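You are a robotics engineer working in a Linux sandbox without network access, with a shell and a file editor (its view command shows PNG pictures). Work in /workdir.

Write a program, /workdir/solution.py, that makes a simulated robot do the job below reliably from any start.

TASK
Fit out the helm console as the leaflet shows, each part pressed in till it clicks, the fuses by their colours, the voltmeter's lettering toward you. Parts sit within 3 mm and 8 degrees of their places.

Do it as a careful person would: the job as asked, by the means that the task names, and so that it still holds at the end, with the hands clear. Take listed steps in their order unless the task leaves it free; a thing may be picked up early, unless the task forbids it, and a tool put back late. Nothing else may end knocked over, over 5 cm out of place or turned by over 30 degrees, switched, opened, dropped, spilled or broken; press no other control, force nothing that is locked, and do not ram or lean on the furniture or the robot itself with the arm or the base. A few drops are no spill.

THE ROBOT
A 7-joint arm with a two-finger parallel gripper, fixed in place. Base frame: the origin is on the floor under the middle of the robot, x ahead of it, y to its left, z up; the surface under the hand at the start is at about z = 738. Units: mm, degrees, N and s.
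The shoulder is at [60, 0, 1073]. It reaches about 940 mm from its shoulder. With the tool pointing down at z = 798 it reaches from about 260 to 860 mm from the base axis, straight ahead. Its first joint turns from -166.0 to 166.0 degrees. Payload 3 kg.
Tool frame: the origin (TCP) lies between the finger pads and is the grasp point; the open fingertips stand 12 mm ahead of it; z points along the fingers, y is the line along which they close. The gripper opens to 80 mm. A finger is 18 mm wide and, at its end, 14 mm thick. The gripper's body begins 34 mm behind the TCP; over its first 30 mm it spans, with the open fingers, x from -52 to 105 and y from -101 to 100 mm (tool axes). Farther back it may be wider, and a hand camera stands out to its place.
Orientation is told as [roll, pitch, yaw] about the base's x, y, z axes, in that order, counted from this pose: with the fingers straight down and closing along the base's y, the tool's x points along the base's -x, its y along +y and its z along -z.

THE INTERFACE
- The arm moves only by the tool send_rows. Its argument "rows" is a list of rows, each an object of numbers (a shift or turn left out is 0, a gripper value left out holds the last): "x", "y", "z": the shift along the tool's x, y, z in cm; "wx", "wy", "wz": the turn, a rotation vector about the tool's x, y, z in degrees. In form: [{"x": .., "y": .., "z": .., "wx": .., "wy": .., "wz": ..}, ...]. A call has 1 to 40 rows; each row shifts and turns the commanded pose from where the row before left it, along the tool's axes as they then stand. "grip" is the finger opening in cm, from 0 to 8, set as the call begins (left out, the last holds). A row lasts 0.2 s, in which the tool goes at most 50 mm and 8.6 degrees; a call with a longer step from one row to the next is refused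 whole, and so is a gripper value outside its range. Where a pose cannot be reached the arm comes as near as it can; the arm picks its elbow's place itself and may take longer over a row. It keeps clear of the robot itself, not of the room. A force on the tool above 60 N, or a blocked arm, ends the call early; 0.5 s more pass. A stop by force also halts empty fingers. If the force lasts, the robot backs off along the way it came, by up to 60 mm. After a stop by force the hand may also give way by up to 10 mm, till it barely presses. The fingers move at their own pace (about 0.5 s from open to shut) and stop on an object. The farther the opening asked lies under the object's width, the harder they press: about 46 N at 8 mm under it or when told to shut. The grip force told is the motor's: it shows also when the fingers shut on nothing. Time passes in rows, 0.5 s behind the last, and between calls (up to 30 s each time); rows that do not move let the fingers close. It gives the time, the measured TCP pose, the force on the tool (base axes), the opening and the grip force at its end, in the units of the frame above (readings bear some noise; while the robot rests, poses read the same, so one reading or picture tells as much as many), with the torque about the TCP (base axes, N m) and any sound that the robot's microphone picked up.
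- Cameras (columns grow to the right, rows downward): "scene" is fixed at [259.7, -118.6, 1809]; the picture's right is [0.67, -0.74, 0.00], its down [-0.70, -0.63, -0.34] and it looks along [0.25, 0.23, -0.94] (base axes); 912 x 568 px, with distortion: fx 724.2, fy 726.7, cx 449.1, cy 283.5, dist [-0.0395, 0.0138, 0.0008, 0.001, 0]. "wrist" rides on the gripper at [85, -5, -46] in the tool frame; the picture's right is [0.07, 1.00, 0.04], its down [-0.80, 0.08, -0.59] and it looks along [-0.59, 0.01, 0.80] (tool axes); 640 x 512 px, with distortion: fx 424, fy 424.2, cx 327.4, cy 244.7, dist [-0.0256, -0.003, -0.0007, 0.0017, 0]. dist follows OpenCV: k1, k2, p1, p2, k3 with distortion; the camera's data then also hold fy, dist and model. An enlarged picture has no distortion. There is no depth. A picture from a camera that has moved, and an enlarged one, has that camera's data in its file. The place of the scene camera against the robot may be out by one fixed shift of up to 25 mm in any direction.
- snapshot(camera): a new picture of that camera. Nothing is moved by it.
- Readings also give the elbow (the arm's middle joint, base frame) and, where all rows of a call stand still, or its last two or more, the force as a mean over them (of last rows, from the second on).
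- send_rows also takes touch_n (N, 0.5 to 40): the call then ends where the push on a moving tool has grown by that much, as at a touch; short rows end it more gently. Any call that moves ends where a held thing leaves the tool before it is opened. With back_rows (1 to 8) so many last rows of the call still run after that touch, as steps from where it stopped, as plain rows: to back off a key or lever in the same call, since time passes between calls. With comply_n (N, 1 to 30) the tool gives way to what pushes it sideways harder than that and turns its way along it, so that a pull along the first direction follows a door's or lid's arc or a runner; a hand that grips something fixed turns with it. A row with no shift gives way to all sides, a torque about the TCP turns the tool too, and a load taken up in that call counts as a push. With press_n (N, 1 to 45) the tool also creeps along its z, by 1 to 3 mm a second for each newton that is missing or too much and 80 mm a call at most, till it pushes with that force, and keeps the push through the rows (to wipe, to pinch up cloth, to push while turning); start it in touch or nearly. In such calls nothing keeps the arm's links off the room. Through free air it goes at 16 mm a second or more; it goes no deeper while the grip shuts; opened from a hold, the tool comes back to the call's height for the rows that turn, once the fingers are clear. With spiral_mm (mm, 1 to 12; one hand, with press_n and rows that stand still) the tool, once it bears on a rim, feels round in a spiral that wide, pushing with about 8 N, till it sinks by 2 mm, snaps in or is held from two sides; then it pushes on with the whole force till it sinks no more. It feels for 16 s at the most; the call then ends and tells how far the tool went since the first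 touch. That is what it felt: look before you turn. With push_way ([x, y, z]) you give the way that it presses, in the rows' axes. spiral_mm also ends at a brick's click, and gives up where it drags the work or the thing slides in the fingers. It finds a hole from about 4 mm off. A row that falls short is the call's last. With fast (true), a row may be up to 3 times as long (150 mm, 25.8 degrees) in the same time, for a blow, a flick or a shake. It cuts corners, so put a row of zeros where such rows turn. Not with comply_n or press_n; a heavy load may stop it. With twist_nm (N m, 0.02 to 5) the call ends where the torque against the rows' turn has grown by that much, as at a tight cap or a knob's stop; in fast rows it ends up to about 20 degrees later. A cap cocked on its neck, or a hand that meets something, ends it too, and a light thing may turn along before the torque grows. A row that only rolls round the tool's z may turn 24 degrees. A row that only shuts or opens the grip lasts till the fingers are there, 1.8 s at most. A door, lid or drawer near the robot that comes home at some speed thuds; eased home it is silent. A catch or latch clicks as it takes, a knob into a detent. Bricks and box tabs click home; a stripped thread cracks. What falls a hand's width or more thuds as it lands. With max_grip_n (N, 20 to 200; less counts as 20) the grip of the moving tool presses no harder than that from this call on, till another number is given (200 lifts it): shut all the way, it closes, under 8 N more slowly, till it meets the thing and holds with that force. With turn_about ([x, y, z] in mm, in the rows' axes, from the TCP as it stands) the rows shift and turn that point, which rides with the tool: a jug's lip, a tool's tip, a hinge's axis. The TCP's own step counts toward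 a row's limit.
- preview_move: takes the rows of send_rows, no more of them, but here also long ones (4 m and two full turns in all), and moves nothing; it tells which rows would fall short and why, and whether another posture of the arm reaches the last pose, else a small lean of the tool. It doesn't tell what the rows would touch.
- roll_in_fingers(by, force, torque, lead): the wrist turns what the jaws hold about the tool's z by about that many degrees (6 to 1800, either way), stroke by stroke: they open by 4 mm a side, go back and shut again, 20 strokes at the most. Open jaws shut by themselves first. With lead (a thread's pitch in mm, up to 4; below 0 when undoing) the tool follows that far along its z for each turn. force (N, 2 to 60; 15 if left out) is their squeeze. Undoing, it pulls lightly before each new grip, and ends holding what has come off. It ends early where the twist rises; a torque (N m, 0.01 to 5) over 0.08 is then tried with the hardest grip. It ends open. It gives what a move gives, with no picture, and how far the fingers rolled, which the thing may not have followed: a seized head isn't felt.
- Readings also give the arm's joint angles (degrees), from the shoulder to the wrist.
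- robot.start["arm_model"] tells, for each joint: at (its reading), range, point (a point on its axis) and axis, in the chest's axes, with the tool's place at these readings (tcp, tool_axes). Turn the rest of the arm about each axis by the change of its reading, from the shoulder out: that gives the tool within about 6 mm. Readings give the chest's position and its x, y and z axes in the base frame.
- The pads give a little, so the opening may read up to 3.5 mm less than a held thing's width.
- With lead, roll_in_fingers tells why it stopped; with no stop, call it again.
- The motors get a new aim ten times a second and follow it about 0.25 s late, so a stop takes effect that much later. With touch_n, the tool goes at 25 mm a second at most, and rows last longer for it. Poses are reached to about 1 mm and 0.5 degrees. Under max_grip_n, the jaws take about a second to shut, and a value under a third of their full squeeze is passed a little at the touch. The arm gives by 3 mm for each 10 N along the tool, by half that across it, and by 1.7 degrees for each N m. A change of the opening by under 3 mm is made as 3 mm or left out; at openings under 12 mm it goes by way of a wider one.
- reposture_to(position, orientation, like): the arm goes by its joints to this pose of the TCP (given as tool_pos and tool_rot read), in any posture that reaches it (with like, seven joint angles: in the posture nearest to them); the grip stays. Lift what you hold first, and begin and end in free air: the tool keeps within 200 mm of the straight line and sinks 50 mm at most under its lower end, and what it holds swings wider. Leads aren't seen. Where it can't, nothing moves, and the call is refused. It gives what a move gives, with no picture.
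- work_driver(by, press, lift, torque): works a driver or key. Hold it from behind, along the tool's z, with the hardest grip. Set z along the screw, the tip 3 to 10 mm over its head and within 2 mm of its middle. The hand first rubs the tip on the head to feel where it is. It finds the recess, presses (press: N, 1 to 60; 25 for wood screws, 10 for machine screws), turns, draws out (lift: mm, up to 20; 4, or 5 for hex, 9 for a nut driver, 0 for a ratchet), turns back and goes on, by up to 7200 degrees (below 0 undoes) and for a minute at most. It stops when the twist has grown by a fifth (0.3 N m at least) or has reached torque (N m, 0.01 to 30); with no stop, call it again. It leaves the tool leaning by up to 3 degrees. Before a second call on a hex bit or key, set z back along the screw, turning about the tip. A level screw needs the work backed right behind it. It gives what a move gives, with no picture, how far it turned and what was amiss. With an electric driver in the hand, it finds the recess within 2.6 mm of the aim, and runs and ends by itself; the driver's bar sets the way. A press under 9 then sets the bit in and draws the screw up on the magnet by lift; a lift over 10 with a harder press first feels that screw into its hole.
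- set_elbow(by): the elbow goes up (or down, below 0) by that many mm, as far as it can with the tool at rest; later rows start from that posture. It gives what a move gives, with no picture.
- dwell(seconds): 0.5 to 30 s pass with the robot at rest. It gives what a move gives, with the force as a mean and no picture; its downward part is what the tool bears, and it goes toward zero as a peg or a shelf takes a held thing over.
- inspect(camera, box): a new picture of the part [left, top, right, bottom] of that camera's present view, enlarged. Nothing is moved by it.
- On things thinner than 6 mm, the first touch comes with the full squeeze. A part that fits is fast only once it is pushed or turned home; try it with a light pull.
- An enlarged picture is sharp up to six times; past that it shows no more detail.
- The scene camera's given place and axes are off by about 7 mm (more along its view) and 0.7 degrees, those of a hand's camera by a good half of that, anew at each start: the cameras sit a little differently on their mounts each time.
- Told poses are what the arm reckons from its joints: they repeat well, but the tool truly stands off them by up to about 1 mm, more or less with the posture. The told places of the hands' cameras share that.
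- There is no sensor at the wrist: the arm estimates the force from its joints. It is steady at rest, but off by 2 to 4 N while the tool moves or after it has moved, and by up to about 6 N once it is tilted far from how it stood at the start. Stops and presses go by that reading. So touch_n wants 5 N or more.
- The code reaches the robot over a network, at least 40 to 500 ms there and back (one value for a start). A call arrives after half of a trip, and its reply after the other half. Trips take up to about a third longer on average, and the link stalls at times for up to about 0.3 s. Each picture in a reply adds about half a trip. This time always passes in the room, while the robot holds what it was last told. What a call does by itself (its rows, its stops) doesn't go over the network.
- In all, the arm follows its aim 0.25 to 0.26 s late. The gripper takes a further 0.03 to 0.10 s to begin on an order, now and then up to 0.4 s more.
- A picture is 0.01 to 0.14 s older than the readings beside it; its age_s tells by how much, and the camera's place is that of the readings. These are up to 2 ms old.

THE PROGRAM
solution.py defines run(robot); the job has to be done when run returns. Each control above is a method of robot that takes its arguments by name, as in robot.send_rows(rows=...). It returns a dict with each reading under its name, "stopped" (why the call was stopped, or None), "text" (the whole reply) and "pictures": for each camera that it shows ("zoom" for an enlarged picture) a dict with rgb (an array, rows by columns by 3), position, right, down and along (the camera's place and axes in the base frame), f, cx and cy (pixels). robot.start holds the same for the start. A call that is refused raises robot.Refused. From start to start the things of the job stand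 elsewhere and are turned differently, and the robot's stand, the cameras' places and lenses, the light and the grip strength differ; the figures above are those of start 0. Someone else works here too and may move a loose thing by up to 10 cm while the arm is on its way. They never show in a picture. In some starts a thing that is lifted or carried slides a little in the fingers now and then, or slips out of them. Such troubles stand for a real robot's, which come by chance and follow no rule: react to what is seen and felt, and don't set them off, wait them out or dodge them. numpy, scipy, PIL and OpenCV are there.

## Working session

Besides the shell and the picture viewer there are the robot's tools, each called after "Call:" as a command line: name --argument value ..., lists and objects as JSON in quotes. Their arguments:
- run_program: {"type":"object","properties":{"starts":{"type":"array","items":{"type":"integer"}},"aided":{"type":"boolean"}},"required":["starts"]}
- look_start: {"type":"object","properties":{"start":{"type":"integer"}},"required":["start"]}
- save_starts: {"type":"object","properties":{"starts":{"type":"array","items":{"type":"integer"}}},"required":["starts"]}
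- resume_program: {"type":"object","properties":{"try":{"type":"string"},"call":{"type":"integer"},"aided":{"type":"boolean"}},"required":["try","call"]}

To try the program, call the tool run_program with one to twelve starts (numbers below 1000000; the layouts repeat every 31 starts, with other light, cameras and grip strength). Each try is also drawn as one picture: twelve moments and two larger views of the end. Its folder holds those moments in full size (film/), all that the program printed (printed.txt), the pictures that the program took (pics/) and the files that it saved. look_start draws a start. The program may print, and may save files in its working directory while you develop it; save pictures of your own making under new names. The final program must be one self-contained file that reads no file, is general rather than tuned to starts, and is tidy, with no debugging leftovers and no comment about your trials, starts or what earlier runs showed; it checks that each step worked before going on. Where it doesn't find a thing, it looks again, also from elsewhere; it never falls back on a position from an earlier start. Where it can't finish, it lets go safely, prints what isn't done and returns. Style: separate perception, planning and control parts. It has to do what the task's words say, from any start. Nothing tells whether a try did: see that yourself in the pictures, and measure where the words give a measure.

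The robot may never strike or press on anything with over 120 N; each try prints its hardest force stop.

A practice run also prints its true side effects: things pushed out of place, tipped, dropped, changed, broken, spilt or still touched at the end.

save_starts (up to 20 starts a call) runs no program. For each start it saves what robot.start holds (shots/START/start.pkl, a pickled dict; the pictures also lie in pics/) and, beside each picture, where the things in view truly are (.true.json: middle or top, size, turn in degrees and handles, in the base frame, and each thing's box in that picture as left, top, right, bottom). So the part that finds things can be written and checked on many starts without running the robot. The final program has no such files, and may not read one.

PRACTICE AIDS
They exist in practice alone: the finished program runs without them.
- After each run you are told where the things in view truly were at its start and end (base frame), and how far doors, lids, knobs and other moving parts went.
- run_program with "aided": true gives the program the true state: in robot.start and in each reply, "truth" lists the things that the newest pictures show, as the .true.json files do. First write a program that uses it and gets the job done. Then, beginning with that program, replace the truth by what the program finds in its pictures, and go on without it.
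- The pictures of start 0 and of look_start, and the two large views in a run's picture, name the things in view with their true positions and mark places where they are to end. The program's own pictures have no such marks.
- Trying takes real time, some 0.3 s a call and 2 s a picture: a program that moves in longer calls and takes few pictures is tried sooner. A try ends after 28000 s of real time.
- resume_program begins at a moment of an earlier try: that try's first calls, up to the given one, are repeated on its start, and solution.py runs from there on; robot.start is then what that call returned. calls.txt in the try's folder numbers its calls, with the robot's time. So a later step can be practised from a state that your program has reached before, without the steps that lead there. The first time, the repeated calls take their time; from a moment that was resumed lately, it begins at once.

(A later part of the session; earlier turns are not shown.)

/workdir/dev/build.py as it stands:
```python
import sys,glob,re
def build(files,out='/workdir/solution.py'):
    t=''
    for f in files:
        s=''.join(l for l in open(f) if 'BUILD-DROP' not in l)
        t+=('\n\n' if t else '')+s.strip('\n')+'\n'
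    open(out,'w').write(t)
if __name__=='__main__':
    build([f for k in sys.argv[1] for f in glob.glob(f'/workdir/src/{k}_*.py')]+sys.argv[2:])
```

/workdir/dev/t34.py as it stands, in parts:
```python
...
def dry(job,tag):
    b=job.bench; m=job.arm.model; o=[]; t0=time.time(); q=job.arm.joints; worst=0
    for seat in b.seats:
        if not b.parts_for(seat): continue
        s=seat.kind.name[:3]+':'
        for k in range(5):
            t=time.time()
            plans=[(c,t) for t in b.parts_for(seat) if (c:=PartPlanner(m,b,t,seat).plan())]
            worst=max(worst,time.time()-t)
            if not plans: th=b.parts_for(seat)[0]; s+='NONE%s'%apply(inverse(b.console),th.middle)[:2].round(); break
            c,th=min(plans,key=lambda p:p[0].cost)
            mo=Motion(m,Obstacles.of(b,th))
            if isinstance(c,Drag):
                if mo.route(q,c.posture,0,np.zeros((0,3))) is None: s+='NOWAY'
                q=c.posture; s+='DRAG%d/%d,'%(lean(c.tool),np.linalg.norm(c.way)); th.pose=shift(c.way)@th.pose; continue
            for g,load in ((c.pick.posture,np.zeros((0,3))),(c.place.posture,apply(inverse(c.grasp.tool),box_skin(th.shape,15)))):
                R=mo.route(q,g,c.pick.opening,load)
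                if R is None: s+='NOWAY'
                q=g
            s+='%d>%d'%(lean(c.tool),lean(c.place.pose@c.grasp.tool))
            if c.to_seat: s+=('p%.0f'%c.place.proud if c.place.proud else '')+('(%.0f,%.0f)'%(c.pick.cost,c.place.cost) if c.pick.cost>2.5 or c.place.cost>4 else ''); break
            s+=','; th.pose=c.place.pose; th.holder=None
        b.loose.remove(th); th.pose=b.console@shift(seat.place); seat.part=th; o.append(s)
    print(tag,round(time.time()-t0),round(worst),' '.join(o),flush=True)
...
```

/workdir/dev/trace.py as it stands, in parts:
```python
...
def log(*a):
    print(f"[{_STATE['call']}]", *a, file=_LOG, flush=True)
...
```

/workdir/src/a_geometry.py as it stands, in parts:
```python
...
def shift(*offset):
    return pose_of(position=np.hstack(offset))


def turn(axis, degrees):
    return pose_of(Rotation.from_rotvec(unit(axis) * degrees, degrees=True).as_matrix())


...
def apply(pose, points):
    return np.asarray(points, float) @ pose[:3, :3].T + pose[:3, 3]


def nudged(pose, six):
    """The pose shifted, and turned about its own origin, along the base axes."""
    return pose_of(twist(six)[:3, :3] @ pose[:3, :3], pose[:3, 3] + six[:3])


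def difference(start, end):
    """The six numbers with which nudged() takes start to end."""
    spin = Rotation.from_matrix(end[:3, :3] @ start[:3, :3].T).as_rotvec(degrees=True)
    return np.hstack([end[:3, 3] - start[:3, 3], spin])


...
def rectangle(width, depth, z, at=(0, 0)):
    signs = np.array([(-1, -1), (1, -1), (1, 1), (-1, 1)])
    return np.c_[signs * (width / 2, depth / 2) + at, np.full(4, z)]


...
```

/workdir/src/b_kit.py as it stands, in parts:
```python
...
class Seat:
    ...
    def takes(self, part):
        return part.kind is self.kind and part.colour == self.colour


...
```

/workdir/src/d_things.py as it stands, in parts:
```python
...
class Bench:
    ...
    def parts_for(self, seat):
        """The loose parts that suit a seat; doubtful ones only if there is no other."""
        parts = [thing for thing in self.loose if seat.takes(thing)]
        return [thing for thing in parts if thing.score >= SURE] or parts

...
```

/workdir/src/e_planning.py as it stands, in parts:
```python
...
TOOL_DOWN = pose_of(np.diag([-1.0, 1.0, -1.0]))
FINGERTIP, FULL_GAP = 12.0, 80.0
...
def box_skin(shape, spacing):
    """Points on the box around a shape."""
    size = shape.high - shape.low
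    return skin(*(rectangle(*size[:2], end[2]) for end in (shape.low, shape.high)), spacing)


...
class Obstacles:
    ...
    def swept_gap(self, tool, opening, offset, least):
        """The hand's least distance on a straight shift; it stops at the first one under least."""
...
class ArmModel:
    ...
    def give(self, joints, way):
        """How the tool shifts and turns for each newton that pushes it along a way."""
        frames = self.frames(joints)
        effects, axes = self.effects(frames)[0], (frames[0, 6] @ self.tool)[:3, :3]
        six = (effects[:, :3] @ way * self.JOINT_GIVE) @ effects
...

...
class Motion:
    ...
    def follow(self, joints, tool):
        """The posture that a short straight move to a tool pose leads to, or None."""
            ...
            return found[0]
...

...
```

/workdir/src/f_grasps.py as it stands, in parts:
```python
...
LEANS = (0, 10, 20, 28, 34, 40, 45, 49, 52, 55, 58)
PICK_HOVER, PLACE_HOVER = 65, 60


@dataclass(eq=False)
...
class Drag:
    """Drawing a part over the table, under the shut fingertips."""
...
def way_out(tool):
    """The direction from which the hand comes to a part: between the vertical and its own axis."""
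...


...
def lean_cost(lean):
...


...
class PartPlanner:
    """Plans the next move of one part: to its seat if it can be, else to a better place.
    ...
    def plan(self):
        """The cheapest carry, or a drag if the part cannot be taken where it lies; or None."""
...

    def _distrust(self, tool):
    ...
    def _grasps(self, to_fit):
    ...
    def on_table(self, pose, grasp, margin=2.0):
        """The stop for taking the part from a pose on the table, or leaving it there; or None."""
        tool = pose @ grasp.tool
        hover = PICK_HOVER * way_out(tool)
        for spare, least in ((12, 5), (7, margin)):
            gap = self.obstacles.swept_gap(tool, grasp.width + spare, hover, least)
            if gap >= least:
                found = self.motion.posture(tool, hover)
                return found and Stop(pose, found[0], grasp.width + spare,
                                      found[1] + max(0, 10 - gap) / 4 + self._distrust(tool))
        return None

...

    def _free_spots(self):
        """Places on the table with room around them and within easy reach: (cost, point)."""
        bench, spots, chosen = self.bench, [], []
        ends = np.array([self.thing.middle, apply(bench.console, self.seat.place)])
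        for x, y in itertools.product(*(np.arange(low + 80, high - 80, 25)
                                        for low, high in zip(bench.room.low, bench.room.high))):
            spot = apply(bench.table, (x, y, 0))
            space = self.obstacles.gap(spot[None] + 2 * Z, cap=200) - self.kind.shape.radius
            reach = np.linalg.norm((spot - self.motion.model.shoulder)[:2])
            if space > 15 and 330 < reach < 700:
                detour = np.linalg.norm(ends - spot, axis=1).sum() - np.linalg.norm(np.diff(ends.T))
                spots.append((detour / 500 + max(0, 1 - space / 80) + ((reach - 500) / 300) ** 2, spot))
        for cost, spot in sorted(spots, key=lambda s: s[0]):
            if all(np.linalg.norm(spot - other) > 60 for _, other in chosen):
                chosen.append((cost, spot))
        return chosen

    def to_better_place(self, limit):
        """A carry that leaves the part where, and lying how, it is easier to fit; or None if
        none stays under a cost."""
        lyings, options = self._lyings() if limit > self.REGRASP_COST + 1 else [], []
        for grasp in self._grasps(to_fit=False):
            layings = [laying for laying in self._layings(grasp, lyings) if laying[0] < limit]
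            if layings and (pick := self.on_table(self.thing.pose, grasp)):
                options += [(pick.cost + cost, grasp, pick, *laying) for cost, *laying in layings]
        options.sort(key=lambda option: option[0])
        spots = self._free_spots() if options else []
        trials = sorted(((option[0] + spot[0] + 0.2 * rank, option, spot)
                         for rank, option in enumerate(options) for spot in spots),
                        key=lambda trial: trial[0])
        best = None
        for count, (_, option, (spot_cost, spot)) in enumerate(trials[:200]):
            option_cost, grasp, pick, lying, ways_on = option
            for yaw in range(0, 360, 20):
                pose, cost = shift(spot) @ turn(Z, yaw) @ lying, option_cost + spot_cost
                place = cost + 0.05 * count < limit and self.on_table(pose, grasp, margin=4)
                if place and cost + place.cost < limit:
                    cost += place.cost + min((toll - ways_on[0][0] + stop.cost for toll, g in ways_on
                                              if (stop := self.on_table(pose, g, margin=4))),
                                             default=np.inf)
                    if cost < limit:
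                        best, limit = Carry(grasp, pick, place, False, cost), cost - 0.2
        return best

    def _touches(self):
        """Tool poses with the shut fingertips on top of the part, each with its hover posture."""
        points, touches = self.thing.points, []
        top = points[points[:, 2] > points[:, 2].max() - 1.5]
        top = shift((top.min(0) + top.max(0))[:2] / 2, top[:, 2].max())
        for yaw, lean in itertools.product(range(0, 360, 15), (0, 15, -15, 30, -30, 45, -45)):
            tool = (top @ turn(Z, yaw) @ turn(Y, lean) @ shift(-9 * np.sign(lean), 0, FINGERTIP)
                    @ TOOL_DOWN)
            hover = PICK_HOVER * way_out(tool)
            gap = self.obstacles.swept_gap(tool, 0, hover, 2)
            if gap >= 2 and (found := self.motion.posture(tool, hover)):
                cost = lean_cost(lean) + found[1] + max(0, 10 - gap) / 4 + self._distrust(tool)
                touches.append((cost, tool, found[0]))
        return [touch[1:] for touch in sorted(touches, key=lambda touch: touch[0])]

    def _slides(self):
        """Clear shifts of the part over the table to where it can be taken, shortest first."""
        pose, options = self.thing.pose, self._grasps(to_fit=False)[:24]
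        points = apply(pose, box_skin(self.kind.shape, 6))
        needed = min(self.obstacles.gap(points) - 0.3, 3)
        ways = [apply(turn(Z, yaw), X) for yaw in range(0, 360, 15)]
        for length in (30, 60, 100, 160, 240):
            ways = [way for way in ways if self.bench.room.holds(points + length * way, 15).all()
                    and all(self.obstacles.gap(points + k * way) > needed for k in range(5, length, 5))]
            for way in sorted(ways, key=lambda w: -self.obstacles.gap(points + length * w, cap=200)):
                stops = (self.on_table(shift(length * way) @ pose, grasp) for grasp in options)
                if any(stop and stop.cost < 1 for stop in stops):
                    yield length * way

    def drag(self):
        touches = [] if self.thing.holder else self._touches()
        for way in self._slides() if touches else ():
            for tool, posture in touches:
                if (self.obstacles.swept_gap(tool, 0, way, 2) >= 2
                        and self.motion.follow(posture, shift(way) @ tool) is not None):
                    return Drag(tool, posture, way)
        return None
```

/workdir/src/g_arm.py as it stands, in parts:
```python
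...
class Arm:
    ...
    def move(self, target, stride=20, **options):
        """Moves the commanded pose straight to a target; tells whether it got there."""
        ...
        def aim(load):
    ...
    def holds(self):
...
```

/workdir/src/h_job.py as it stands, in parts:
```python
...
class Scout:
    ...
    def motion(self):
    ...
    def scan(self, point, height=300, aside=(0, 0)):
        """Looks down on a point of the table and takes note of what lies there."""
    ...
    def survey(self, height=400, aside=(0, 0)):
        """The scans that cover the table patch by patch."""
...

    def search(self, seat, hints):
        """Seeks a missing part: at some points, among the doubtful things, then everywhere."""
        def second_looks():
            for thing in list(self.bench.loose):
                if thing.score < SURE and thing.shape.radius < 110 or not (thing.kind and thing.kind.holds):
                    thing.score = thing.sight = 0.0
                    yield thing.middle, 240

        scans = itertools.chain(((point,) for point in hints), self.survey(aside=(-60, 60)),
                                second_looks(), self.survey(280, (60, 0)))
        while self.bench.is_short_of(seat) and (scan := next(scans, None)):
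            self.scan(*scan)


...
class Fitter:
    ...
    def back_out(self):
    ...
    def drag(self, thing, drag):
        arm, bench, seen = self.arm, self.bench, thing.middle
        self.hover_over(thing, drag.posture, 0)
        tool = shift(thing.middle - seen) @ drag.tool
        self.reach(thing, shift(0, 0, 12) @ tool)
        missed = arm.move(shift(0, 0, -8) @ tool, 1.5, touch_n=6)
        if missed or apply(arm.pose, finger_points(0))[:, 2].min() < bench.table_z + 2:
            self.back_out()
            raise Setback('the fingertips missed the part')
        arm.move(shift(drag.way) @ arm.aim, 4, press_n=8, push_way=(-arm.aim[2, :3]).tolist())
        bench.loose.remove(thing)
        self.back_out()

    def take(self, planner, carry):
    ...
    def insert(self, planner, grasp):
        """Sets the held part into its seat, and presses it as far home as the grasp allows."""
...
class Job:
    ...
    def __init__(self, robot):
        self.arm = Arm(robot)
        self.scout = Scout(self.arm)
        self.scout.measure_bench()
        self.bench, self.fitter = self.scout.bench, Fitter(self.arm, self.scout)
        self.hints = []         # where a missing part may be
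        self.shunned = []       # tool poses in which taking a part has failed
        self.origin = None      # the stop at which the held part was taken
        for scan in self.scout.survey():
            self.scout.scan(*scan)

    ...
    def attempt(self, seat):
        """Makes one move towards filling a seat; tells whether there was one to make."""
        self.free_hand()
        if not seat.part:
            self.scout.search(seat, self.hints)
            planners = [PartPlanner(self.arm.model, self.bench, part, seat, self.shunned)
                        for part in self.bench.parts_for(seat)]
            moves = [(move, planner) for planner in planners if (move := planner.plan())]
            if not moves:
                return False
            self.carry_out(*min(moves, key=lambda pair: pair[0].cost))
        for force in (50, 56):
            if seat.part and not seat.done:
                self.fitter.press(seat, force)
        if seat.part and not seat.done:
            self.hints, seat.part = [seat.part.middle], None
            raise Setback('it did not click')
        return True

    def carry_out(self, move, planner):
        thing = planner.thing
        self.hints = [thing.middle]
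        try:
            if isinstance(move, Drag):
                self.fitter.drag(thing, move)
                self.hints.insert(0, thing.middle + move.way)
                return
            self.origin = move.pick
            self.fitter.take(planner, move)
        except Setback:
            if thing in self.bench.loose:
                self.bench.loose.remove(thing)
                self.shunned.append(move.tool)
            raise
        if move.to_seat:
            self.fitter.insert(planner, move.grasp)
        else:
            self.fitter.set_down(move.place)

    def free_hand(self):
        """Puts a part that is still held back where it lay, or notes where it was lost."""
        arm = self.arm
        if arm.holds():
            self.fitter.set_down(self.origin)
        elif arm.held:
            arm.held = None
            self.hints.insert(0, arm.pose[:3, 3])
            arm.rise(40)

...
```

View /tmp/m.png

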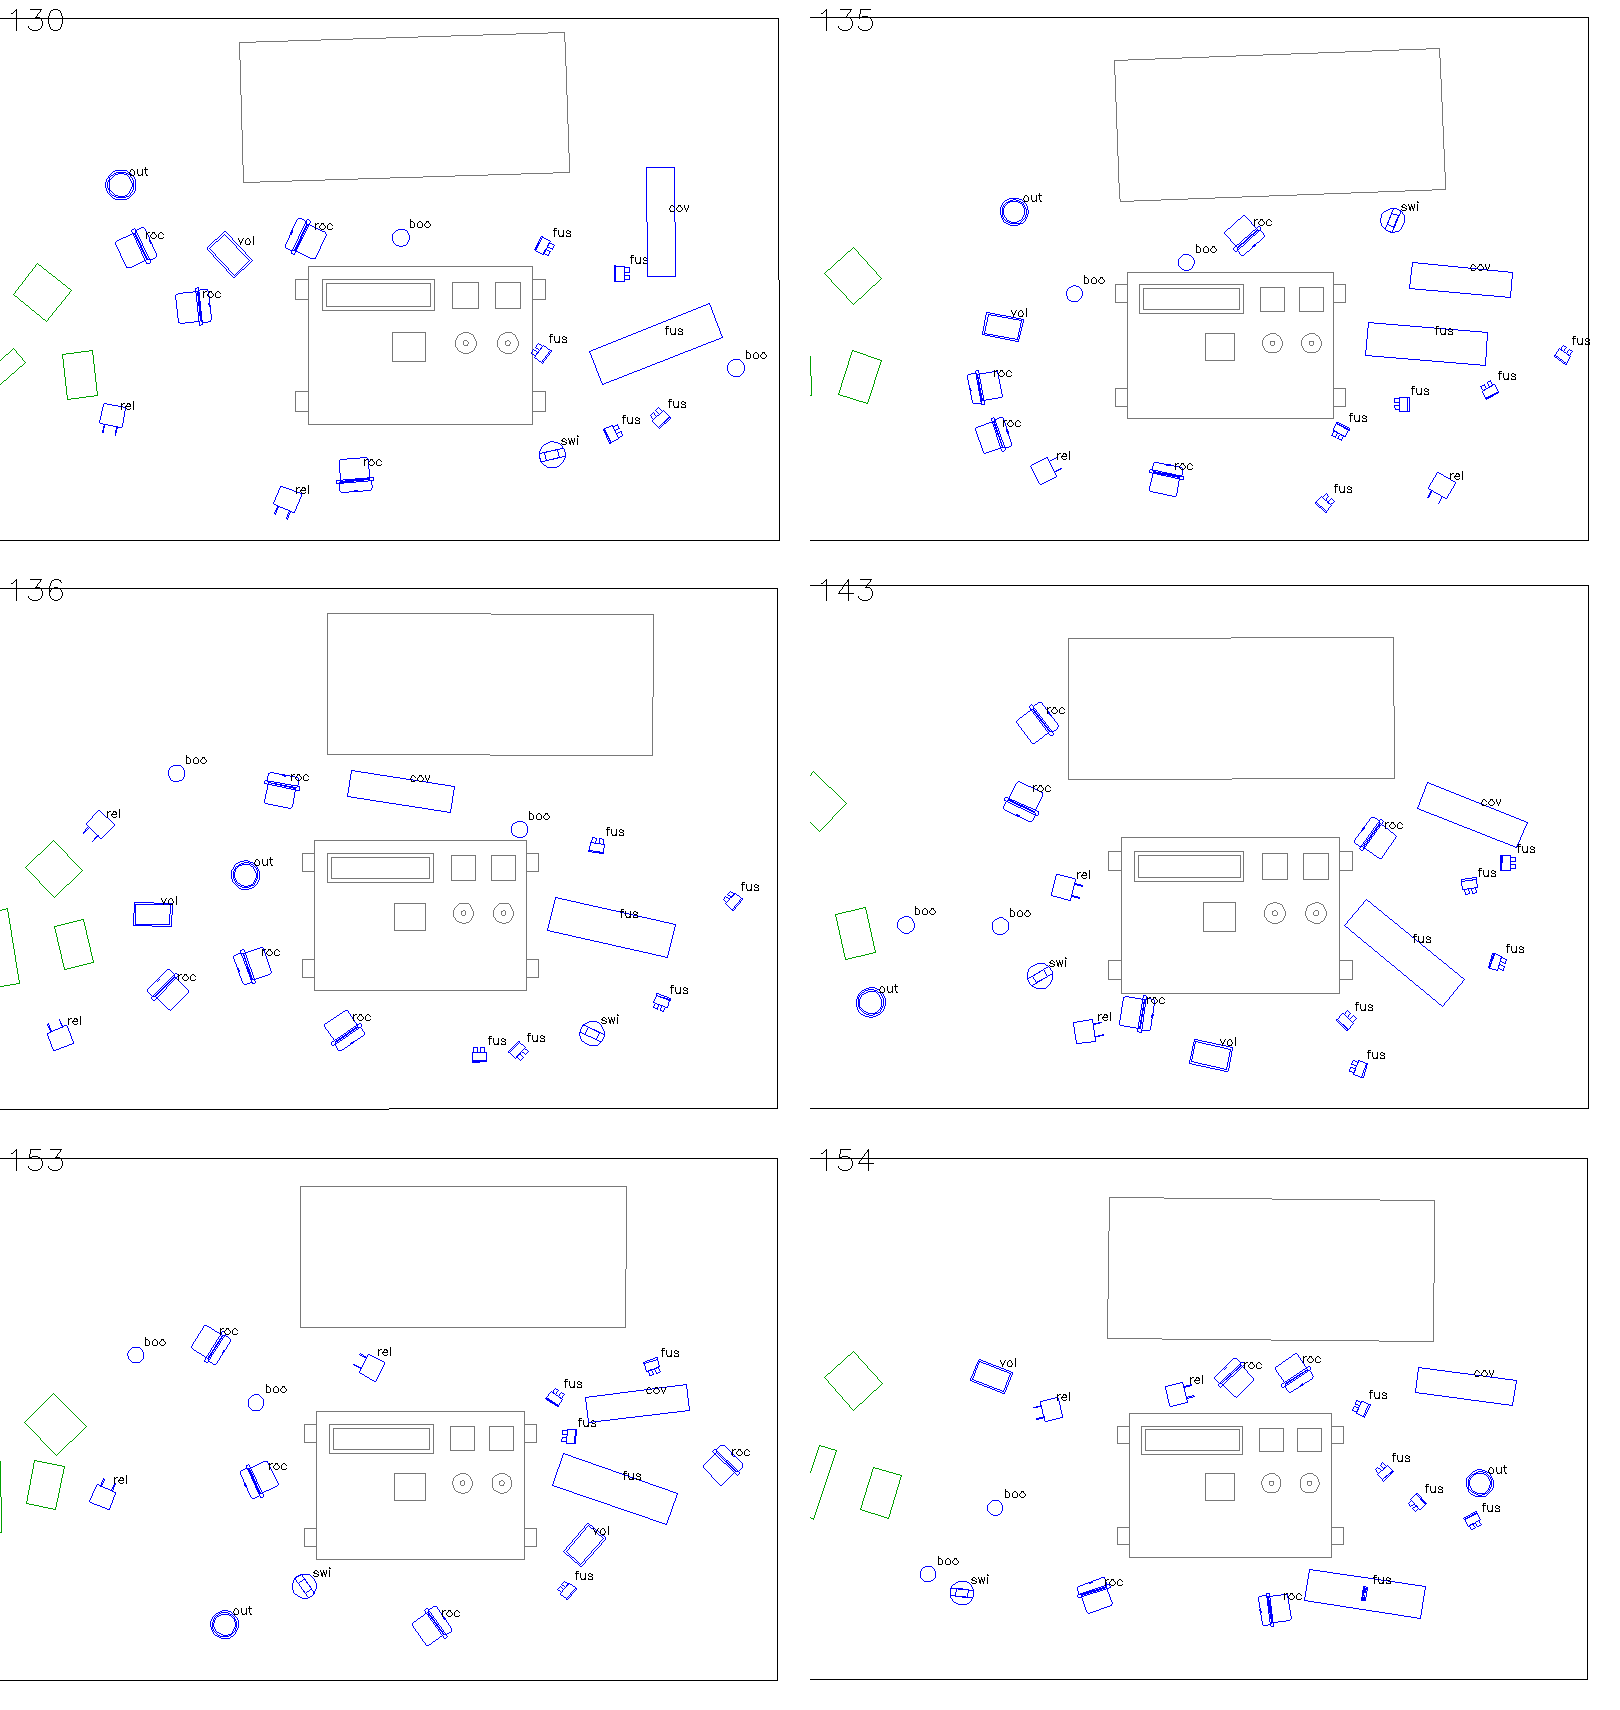

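```bash
cd /workdir && python3 - <<'E'
p='src/f_grasps.py'; s=open(p).read()
a=s.index("    def _touches(self):")
s=s[:a]+'''    def _touches(self):
        """Tool poses with the shut fingertips on top of the part, each with its hover posture."""
        points, touches = self.thing.points, []
        top = points[points[:, 2] > points[:, 2].max() - 1.5]
        top = np.append((top.min(0) + top.max(0))[:2] / 2, top[:, 2].max())
        manners = itertools.product((0, 15, -15, 30, -30, 45, -45), (0, 15, -15, 30, -30), (0, 5, -5))
        for effort, pitch, roll, aside in sorted(
                (lean_cost(np.hypot(p, 1.5 * r)) + abs(a) / 8, p, r, a) for p, r, a in manners):
            if sum(touch[0] < effort + 1.5 for touch in touches) > 8:
                break
            for yaw in range(0, 360, 15):
                tool = self.bench.table @ turn(Z, yaw) @ turn(Y, pitch) @ turn(X, roll) @ TOOL_DOWN
                tips = apply(tool, rectangle(18, 28, FINGERTIP, (aside, 0)))
                tool = shift(top - tips[tips[:, 2] < tips[:, 2].min() + 1].mean(0)) @ tool
                hover = PICK_HOVER * way_out(tool)
                gap = self.obstacles.swept_gap(tool, 0, hover, 2)
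                if gap >= 2 and (found := self.motion.posture(tool, hover)):
                    cost = effort + found[1] + max(0, 10 - gap) / 4 + self._distrust(tool)
                    touches.append((cost, tool, found[0]))
        return sorted(touches, key=lambda touch: touch[0])

    def _slides(self, length):
        """The clear shifts of the part over the table that have some length, roomiest first."""
        points = apply(self.thing.pose, box_skin(self.kind.shape, 6))
        needed = min(self.obstacles.gap(points) - 0.3, 3)
        ways = [(self.bench.table @ turn(Z, yaw))[:3, 0] for yaw in range(0, 360, 10)]
        ways = [length * way for way in ways if self.bench.room.holds(points + length * way, 15).all()
                and all(self.obstacles.gap(points + k * way) > needed for k in range(length, 0, -5))]
        return sorted(ways, key=lambda way: -self.obstacles.gap(points + way, cap=200))

    def drag(self):
        """A drag that brings the part to where it can be taken, or None."""
        touches = [] if self.thing.holder else self._touches()
        options, best, limit = self._grasps(to_fit=False)[:60], None, np.inf
        for length in (30, 60, 100, 160, 240) if touches else ():
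            for way in self._slides(length):
                cost, pose, taking = length / 60 + touches[0][0], shift(way) @ self.thing.pose, np.inf
                for grasp in options:
                    if grasp.cost + 0.3 < min(taking, limit - cost):
                        stop = self.on_table(pose, grasp, margin=8)
                        taking = min(taking, grasp.cost + stop.cost) if stop else taking
                for effort, tool, posture in touches:
                    if (length / 60 + taking + effort < limit
                            and self.obstacles.swept_gap(tool, 0, way, 2) >= 2
                            and self.motion.follow(posture, shift(way) @ tool) is not None):
                        best, limit = Drag(tool, posture, way), length / 60 + taking + effort - 0.3
        return best


def next_move(model, bench, seat, shunned):
    """The next move towards filling a seat, with its planner; or None.

    If no part for the seat can be moved, a part of the kit that lies near it is cleared away.
    """
    parts = bench.parts_for(seat)
    planners = [PartPlanner(model, bench, part, seat, shunned) for part in parts]
    moves = [(move, planner) for planner in planners if (move := planner.plan())]
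    if moves:
        return min(moves, key=lambda pair: pair[0].cost)
    pairs = [(np.linalg.norm(part.middle - other.middle), part, other)
             for part, other in itertools.product(parts, bench.loose) if other not in parts]
    for distance, part, other in sorted(pairs, key=lambda pair: pair[0]):
        its_seat = next((s for s in bench.seats if s.takes(other) and not s.part), None)
        if its_seat and distance < CLEARING - 20:
            planner = PartPlanner(model, bench, other, its_seat, shunned)
            if move := planner.to_better_place(away_from=[part.middle]) or planner.drag():
                return move, planner
    return None
'''
s=s.replace("PICK_HOVER, PLACE_HOVER = 65, 60\n","PICK_HOVER, PLACE_HOVER = 65, 60\nCLEARING = 250      # how far a neighbour is taken away from a part that it hems in\n")
s=s.replace("    def _free_spots(self):","    def _free_spots(self, away_from):")
s=s.replace("if space > 15 and 330 < reach < 700:","""if (space > 15 and 330 < reach < 700
                    and all(np.linalg.norm(spot - point) > CLEARING for point in away_from)):""")
s=s.replace("def to_better_place(self, limit):","def to_better_place(self, limit=np.inf, away_from=()):").replace("self._free_spots() if","self._free_spots(away_from) if")
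s=s.replace("for spare, least in ((12, 5), (7, margin)):","for spare, least in ((12, max(5, margin)), (7, margin)):")
open(p,'w').write(s)

p='src/h_job.py'; s=open(p).read()
a=s.index("        if not seat.part:\n            self.scout.search"); b=s.index("        for force in (50, 56)")
s=s[:a]+'''        while self.hints:
            self.scout.scan(self.hints.pop())
        if not seat.part:
            self.scout.search(seat)
            if not (planned := next_move(self.arm.model, self.bench, seat, self.shunned)):
                return False
            self.carry_out(*planned)
'''+s[b:]
s=s.replace('''        self.hints = [thing.middle]
        try:''','''        try:''').replace("                self.hints.insert(0, thing.middle + move.way)\n","")
s=s.replace('''                self.shunned.append(move.tool)
''','''                self.shunned.append(move.tool)
            self.hints.append(thing.middle)
''')
s=s.replace("self.hints.insert(0, arm.pose[:3, 3])","self.hints.append(arm.pose[:3, 3])")
s=s.replace("# where a missing part may be","# points of the table that need a new look")
s=s.replace('''    def search(self, seat, hints):
        """Seeks a missing part: at some points, among the doubtful things, then everywhere."""''','''    def search(self, seat):
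        """Seeks a missing part: all over the table, among the doubtful things, then closer."""''')
s=s.replace('''itertools.chain(((point,) for point in hints), self.survey(aside=(-60, 60)),
                                second_looks(), self.survey(280, (60, 0)))''','''itertools.chain(self.survey(400, (-60, 60)), second_looks(), self.survey(280, (60, 0)))''')
s=s.replace('''        arm.move(shift(drag.way) @ arm.aim, 4, press_n=8, push_way=(-arm.aim[2, :3]).tolist())
        bench.loose.remove(thing)
        self.back_out()
''','''        bend, start = 7 * arm.model.give(arm.joints, Z), arm.pose
        arm.move(nudged(arm.aim, -bend), 1)
        arm.move(shift(drag.way) @ arm.aim, 5, touch_n=20)
        arm.move(nudged(arm.aim, 2 * bend), 2)
        self.back_out()
        bench.loose.remove(thing)
        self.scout.scan(thing.middle + difference(start, arm.pose)[:3] - PICK_HOVER * way_out(tool))
''')
open(p,'w').write(s)
p='dev/t34.py'; s=open(p).read()
s=s.replace("plans=[(c,t) for t in b.parts_for(seat) if (c:=PartPlanner(m,b,t,seat).plan())]","plans=next_move(m,b,seat,[])").replace("c,th=min(plans,key=lambda p:p[0].cost)","c,th=plans[0],plans[1].thing; s+='' if seat.takes(th) else 'CLEAR'+th.kind.name[:3]").replace("range(5)","range(9)")
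open(p,'w').write(s)
E
cd dev; export OMP_NUM_THREADS=1 OPENBLAS_NUM_THREADS=1; S="130 136 143 153 154 135 141 147"; (python3 t34.py 0,99,2 $S & python3 t34.py 1,99,2 $S; wait) 2>&1 | awk '{o=$1" "$2" "$3" n="NF-3; for(i=4;i<=NF;i++) if($i~/DRAG|NO|CLEAR|\(|,.*,.*,/) o=o" "$i; print o}'
```

```text
130 108 20 n=17 fus:45>42p3(0,4) fus:DRAG0/100,0>0,28>59p3
135 131 17 n=17 fus:DRAG15/60,40>47p2(1,4) roc:DRAG0/240,49>36,0>0
136 96 15 n=17 cov:CLEARroc0>0,DRAG0/160,0>0
141 79 14 n=16 rel:DRAG0/99,0>0,28>62
147 87 8 n=17 fus:DRAG15/59,10>10,52>35p3 fus:DRAG0/99,0>0,49>38p2
143 195 34 n=17 roc:DRAG47/99,21>21,52>33,0>0
154 113 27 n=17 cov:DRAG30/60,10>10 roc:DRAG0/240,10>10,28>57 roc:DRAG0/99,11>11,34>51
153 80 17 n=16 fus:DRAG33/59,20>20,52>35p3 fus:DRAG0/29,0>0,49>38p2
```

```bash
cd /workdir && python3 dev/build.py abcdefgh dev/trace.py
```

```text
(no output)
```

Call:
run_program --starts '[155,156]'

```text
start 155: the program ran to its end; ended at 1604 s after 1033 calls; force stops 0; side effects: none; picture: runs/023_start155/film.png
truly, at the start (base frame, mm): lamp rocker middle [387.0, 518.0, 749.0], turned 90.0 degrees; lamp rocker middle [510.0, 354.0, 749.0], turned -127.0 degrees; lamp rocker middle [591.0, 491.0, 749.0], turned -177.0 degrees; horn rocker middle [411.0, 105.0, 749.0], turned 39.0 degrees; voltmeter middle [383.0, 330.0, 751.0], turned 85.0 degrees; power outlet barrel middle [644.0, 395.0, 756.0], turned 62.0 degrees; main switch grip middle [706.0, 418.0, 753.0], turned 139.0 degrees; cube relay middle [394.0, 424.0, 751.0], turned -128.0 degrees; cube relay middle [470.0, 553.0, 751.0], turned 25.0 degrees; terminal boot middle [351.0, 109.0, 747.0], turned 36.0 degrees; terminal boot middle [496.0, 476.0, 747.0],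 turned 157.0 degrees; blade fuse middle [641.0, -160.0, 740.0], turned 179.0 degrees; blade fuse middle [640.0, -47.0, 740.0], turned 64.0 degrees; blade fuse middle [717.0, -207.0, 740.0], turned -55.0 degrees; blade fuse middle [594.0, -57.0, 740.0], turned 96.0 degrees; blade fuse middle [511.0, -40.0, 740.0], turned -167.0 degrees
truly, at the end (base frame, mm): lamp rocker middle [387.0, 518.0, 749.0], turned 90.0 degrees; lamp rocker middle [510.0, 354.0, 749.0], turned -127.0 degrees; lamp rocker middle [591.0, 491.0, 749.0], turned -177.0 degrees; horn rocker middle [411.0, 105.0, 749.0], turned 39.0 degrees; voltmeter middle [537.0, 213.0, 772.0], turned -87.0 degrees; power outlet barrel middle [644.0, 395.0, 756.0], turned 62.0 degrees; main switch grip middle [536.0, 139.0, 792.0], turned -87.0 degrees; cube relay middle [600.0, 76.0, 794.0], turned -87.0 degrees; cube relay middle [603.0, 27.0, 794.0], turned -87.0 degrees; terminal boot middle [545.0, 73.0, 793.0], turned 69.0 degrees; terminal boot middle [492.0, -2.0, 785.0], turned -52.0 degrees; blade fuse middle [596.0, 155.0, 790.0], turned -87.0 degrees; blade fuse middle [593.0, 200.0, 790.0], turned -87.0 degrees; blade fuse middle [595.0, 178.0, 790.0], turned -87.0 degrees; blade fuse middle [592.0, 223.0, 790.0], turned -87.0 degrees; blade fuse middle [597.0, 133.0, 790.0], turned -88.0 degrees
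green fuse: the part has moved
green fuse: the part has moved
green fuse: the part has moved
green fuse: the part has moved
green fuse: the part has moved
green fuse: there is no room for the hand
green fuse: the robot refused a move: it found no way there; nothing moved
green fuse: the robot refused a move: it found no way there; nothing moved
black boot: it did not click
black boot: the part has moved
black boot: the part is not as it was seen
Not fitted: black boot, black rocker, black rocker, black rocker, red rocker, black outlet

start 156: the program ran to its end; ended at 1559 s after 984 calls; force stops 0; side effects: none; picture: runs/023_start156/film.png
truly, at the start (base frame, mm): lamp rocker middle [729.0, 152.0, 758.0], turned 160.0 degrees; lamp rocker middle [655.0, 73.0, 758.0], turned -46.0 degrees; lamp rocker middle [748.0, 323.0, 758.0], turned -45.0 degrees; horn rocker middle [540.0, 154.0, 758.0], turned -40.0 degrees; voltmeter middle [467.0, 275.0, 761.0], turned -173.0 degrees; power outlet barrel middle [609.0, 326.0, 766.0], turned 67.0 degrees; main switch grip middle [416.0, -332.0, 762.0], turned -88.0 degrees; cube relay middle [679.0, 168.0, 760.0], turned -86.0 degrees; cube relay middle [697.0, 270.0, 760.0], turned -125.0 degrees; terminal boot middle [699.0, -310.0, 756.0], turned 128.0 degrees; terminal boot middle [442.0, -104.0, 756.0], turned 168.0 degrees; blade fuse middle [498.0, -393.0, 748.0], turned 130.0 degrees; blade fuse middle [703.0, -374.0, 748.0], turned -91.0 degrees; blade fuse middle [413.0, -424.0, 748.0], turned 1.0 degrees; blade fuse middle [540.0, -293.0, 748.0], turned 26.0 degrees; blade fuse middle [640.0, -351.0, 748.0], turned -119.0 degrees
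truly, at the end (base frame, mm): lamp rocker middle [568.0, 14.0, 783.0], turned 85.0 degrees; lamp rocker middle [559.0, -82.0, 783.0], turned 84.0 degrees; lamp rocker middle [564.0, -34.0, 783.0], turned 84.0 degrees; horn rocker middle [554.0, -129.0, 783.0], turned -96.0 degrees; voltmeter middle [629.0, -6.0, 784.0], turned -95.0 degrees; power outlet barrel middle [548.0, -196.0, 781.0], turned -150.0 degrees; main switch grip middle [616.0, -86.0, 806.0], turned 85.0 degrees; cube relay middle [670.0, -219.0, 808.0], turned -96.0 degrees; cube relay middle [676.0, -165.0, 808.0], turned -96.0 degrees; terminal boot middle [614.0, -159.0, 807.0], turned -54.0 degrees; terminal boot middle [609.0, -213.0, 807.0], turned -47.0 degrees; blade fuse middle [683.0, -78.0, 803.0], turned -96.0 degrees; blade fuse middle [688.0, -28.0, 803.0], turned -95.0 degrees; blade fuse middle [686.0, -53.0, 803.0], turned -97.0 degrees; blade fuse middle [691.0, -3.0, 803.0], turned 84.0 degrees; blade fuse middle [681.0, -103.0, 803.0], turned -96.0 degrees
red fuse: the part has moved
yellow fuse: the part has moved
clear cover: the part is not as it was seen
clear cover: the robot refused a move: it found no way there; nothing moved
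black relay: the robot refused a move: it found no way there; nothing moved
black relay: the robot refused a move: it found no way there; nothing moved
black relay: the robot refused a move: it found no way there; nothing moved
black relay: the part has moved
black relay: the robot refused a move: it found no way there; nothing moved
black relay: the robot refused a move: it found no way there; nothing moved
All parts have clicked home.
```

View /workdir/runs/023_start156/film.png

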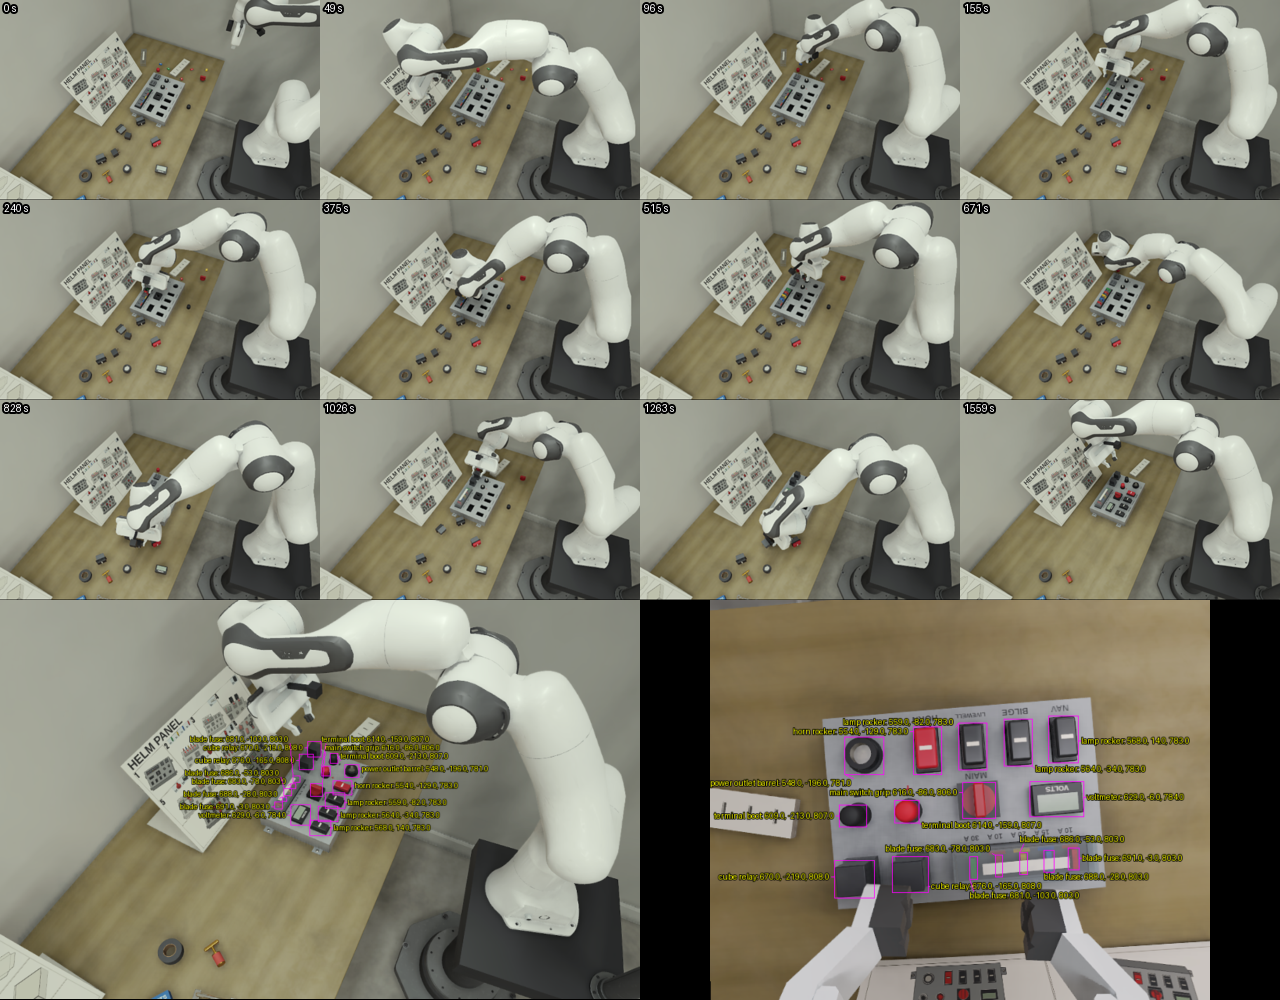

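```bash
cd /workdir; cat > dev/fd.py <<'E'
import sys,re,glob,numpy as np
num=lambda s:np.array([float(x) for x in s.split()])
pat=sys.argv[2] if len(sys.argv)>2 else ''
for f in sorted(glob.glob(f'/workdir/runs/{sys.argv[1]}*/log.txt')):
  home=None; out=[]
  for l in open(f):
    if 'HOME' in l: home=num(re.search(r'HOME \[(.*?)\]',l)[1]); out.append(f[-11:-8]+l.split()[0]+l.split(']')[-1].strip().replace('lean ','L').replace('proud ','p').replace('entry ','e')+': '); first=True
    elif 'END' in l or 'SETBACK' in l: home=None
    elif home is not None and 'send' in l:
        m=re.search(r'\[([^\[]*?)\] F \[(.*?)\]',l); p=num(m[1])-home; F=num(m[2]); t=re.search(r'row \d+: touch',l)
        if (first and not t) or p[2]>35: first=False; continue
        out[-1]+=('g' if 'grip' in l else 't' if t else '')+'%.1f/%.0f'%(p[2],F[2])+('(%.1f,%.1f|%.0f)'%(p[0],p[1],np.hypot(*F[:2])) if 'heard' in l else '')+(re.search(r"heard': '(.*?)'",l)[1] if 'heard' in l else '')+' '
  for o in out:
    if re.search(pat,o): print(o)
E
python3 dev/fd.py 023_start155; grep -h cpu runs/023*/log.txt
```

```text
155[247]green fuse L36 p2.8 e6.2: t5.7/0 5.6/4 5.5/8 5.0/11 3.5/13 3.4/20 2.5/22 2.5/28 2.4/32 2.4/39 2.4/44 2.4/48 2.5/1 g2.7/0 
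155[263]green fuse press: 5.9/-2 g5.6/-2 g5.6/-2 t5.6/-1 5.6/4 5.6/8 5.5/12 5.5/15 5.5/21 3.3/20(-0.6,0.3|4)snap 3.2/-2 g3.3/-3 
155[316]red fuse L36 p2.8 e6.2: t5.2/-0 5.2/4 5.2/8 4.7/12 4.6/16 3.2/15 2.7/19 2.1/20 2.1/0 g2.6/-0 
155[328]red fuse press: 5.6/-3 g5.7/-3 g5.7/-3 t5.7/-2 5.7/3 5.6/8 5.6/12 5.6/16 3.8/18(0.0,0.3|4)snap 3.8/-2 g3.8/-2 
155[381]yellow fuse L36 p2.8 e6.2: t5.9/1 5.8/5 5.5/9 4.6/12 4.6/16 3.8/18 3.7/23 3.7/27 3.6/31 3.4/33 2.2/33 2.3/-0 g2.4/0 
155[396]yellow fuse press: 5.7/-0 g5.7/-1 g5.7/-1 t5.7/-0 5.7/6 5.7/11 5.7/16 5.6/20 5.6/23 3.3/23(-0.4,-0.1|3)snap 3.3/-0 g3.2/-2 
155[451]blue fuse L36 p2.8 e6.2: t6.6/-0 5.8/4 5.2/7 4.9/11 4.5/16 3.1/19 2.7/17 1.7/24 2.0/0 g2.0/-4 
155[463]blue fuse press: 5.1/-2 g5.3/-2 g5.3/-2 t5.3/-1 5.3/4 5.3/9 5.2/13 3.5/13(-0.3,0.0|4)snap 3.5/-2 g3.5/-2 
155[514]red fuse L39 p2.8 e6.2: t6.1/0 6.1/4 5.4/6 5.1/9 4.9/12 5.0/14 4.7/14 4.6/17 3.3/14 2.8/21 2.2/23 1.9/0 g2.5/-1 
155[529]red fuse press: 5.8/-1 g6.3/2 g6.3/2 t6.3/0 6.3/5 6.3/8 6.3/13 6.3/16 6.3/22 3.3/17(-0.4,-0.4|6)snap 3.3/-1 g3.3/-1 
155[560]clear cover L12 p0.0 e9.3: t4.9/0 4.8/4 4.5/6 4.0/7 3.9/12 3.9/13 5.1/1 4.5/6 4.2/10 4.1/14 4.0/18 3.5/22 3.3/26 2.9/29(0.2,-0.8|3)snap 2.9/1 g2.9/-2 
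155[594]black relay L56 p0.0 e10.0: t9.7/-2 9.2/1 8.7/4 7.3/8 6.0/11 5.9/-1 5.9/4 5.9/8 5.8/14 5.3/18 5.1/21 4.4/26 1.5/22 0.3/30(-0.4,-0.4|2)snap 0.3/-4 g0.8/-2 
155[631]black relay L61 p0.0 e10.0: t8.7/-1 8.7/3 8.6/5 8.3/8 7.9/11 6.7/10 6.6/-2 6.6/4 6.6/9 6.4/14 5.8/17 5.5/20 5.2/24 4.8/28 4.5/31 0.6/24(0.0,0.2|10)snap 0.5/-2 g0.5/-2 
155[667]red switch grip L0 p0.0 e10.6: t1.6/1 1.6/5 1.5/9 1.5/13 1.5/15 1.6/0 1.6/4 1.5/8 1.5/13 1.4/17 1.4/21 1.4/25 1.3/29 1.3/33 1.2/38 0.4/42(0.1,-0.6|3)snap 0.4/2 g0.4/0 
155[702]black voltmeter L0 p0.0 e18.0: t2.4/-0 2.3/4 2.2/10 2.2/13 2.2/13 2.4/-0 2.3/4 2.2/8 2.1/14 2.1/20 1.2/23(0.2,0.0|3)snap 1.2/-2 g1.1/-1 
155[732]red boot L10 p0.0 e14.2: t3.6/1 3.6/3 3.6/5 3.5/7 3.5/9 3.5/12 3.4/14 3.7/-1 3.6/3 3.5/7 3.5/11 3.4/16 3.0/19 1.8/21(0.4,-0.1|2)snap 1.8/-1 g1.8/-2 
155[768]black boot L23 p0.0 e14.2: t14.1/-1 14.2/4 14.1/8 13.5/12 12.5/12 12.3/0 12.3/4 12.2/9 12.1/13 10.6/14 10.3/21 8.6/24 4.1/20 -0.8/25 -0.9/39 -0.9/51 -0.9/55 -0.8/5 g-0.7/0 
155[789]black boot press: 17.8/-1 -1.6/0 -3.6/-0 -3.7/-0 g-3.6/-0 
155[798]black boot press: 17.9/-2 -1.1/-3 -3.9/-3 -3.8/-3 g-3.8/-3 
[1031] cpu 177.453361339
[978] cpu 169.556201778
```

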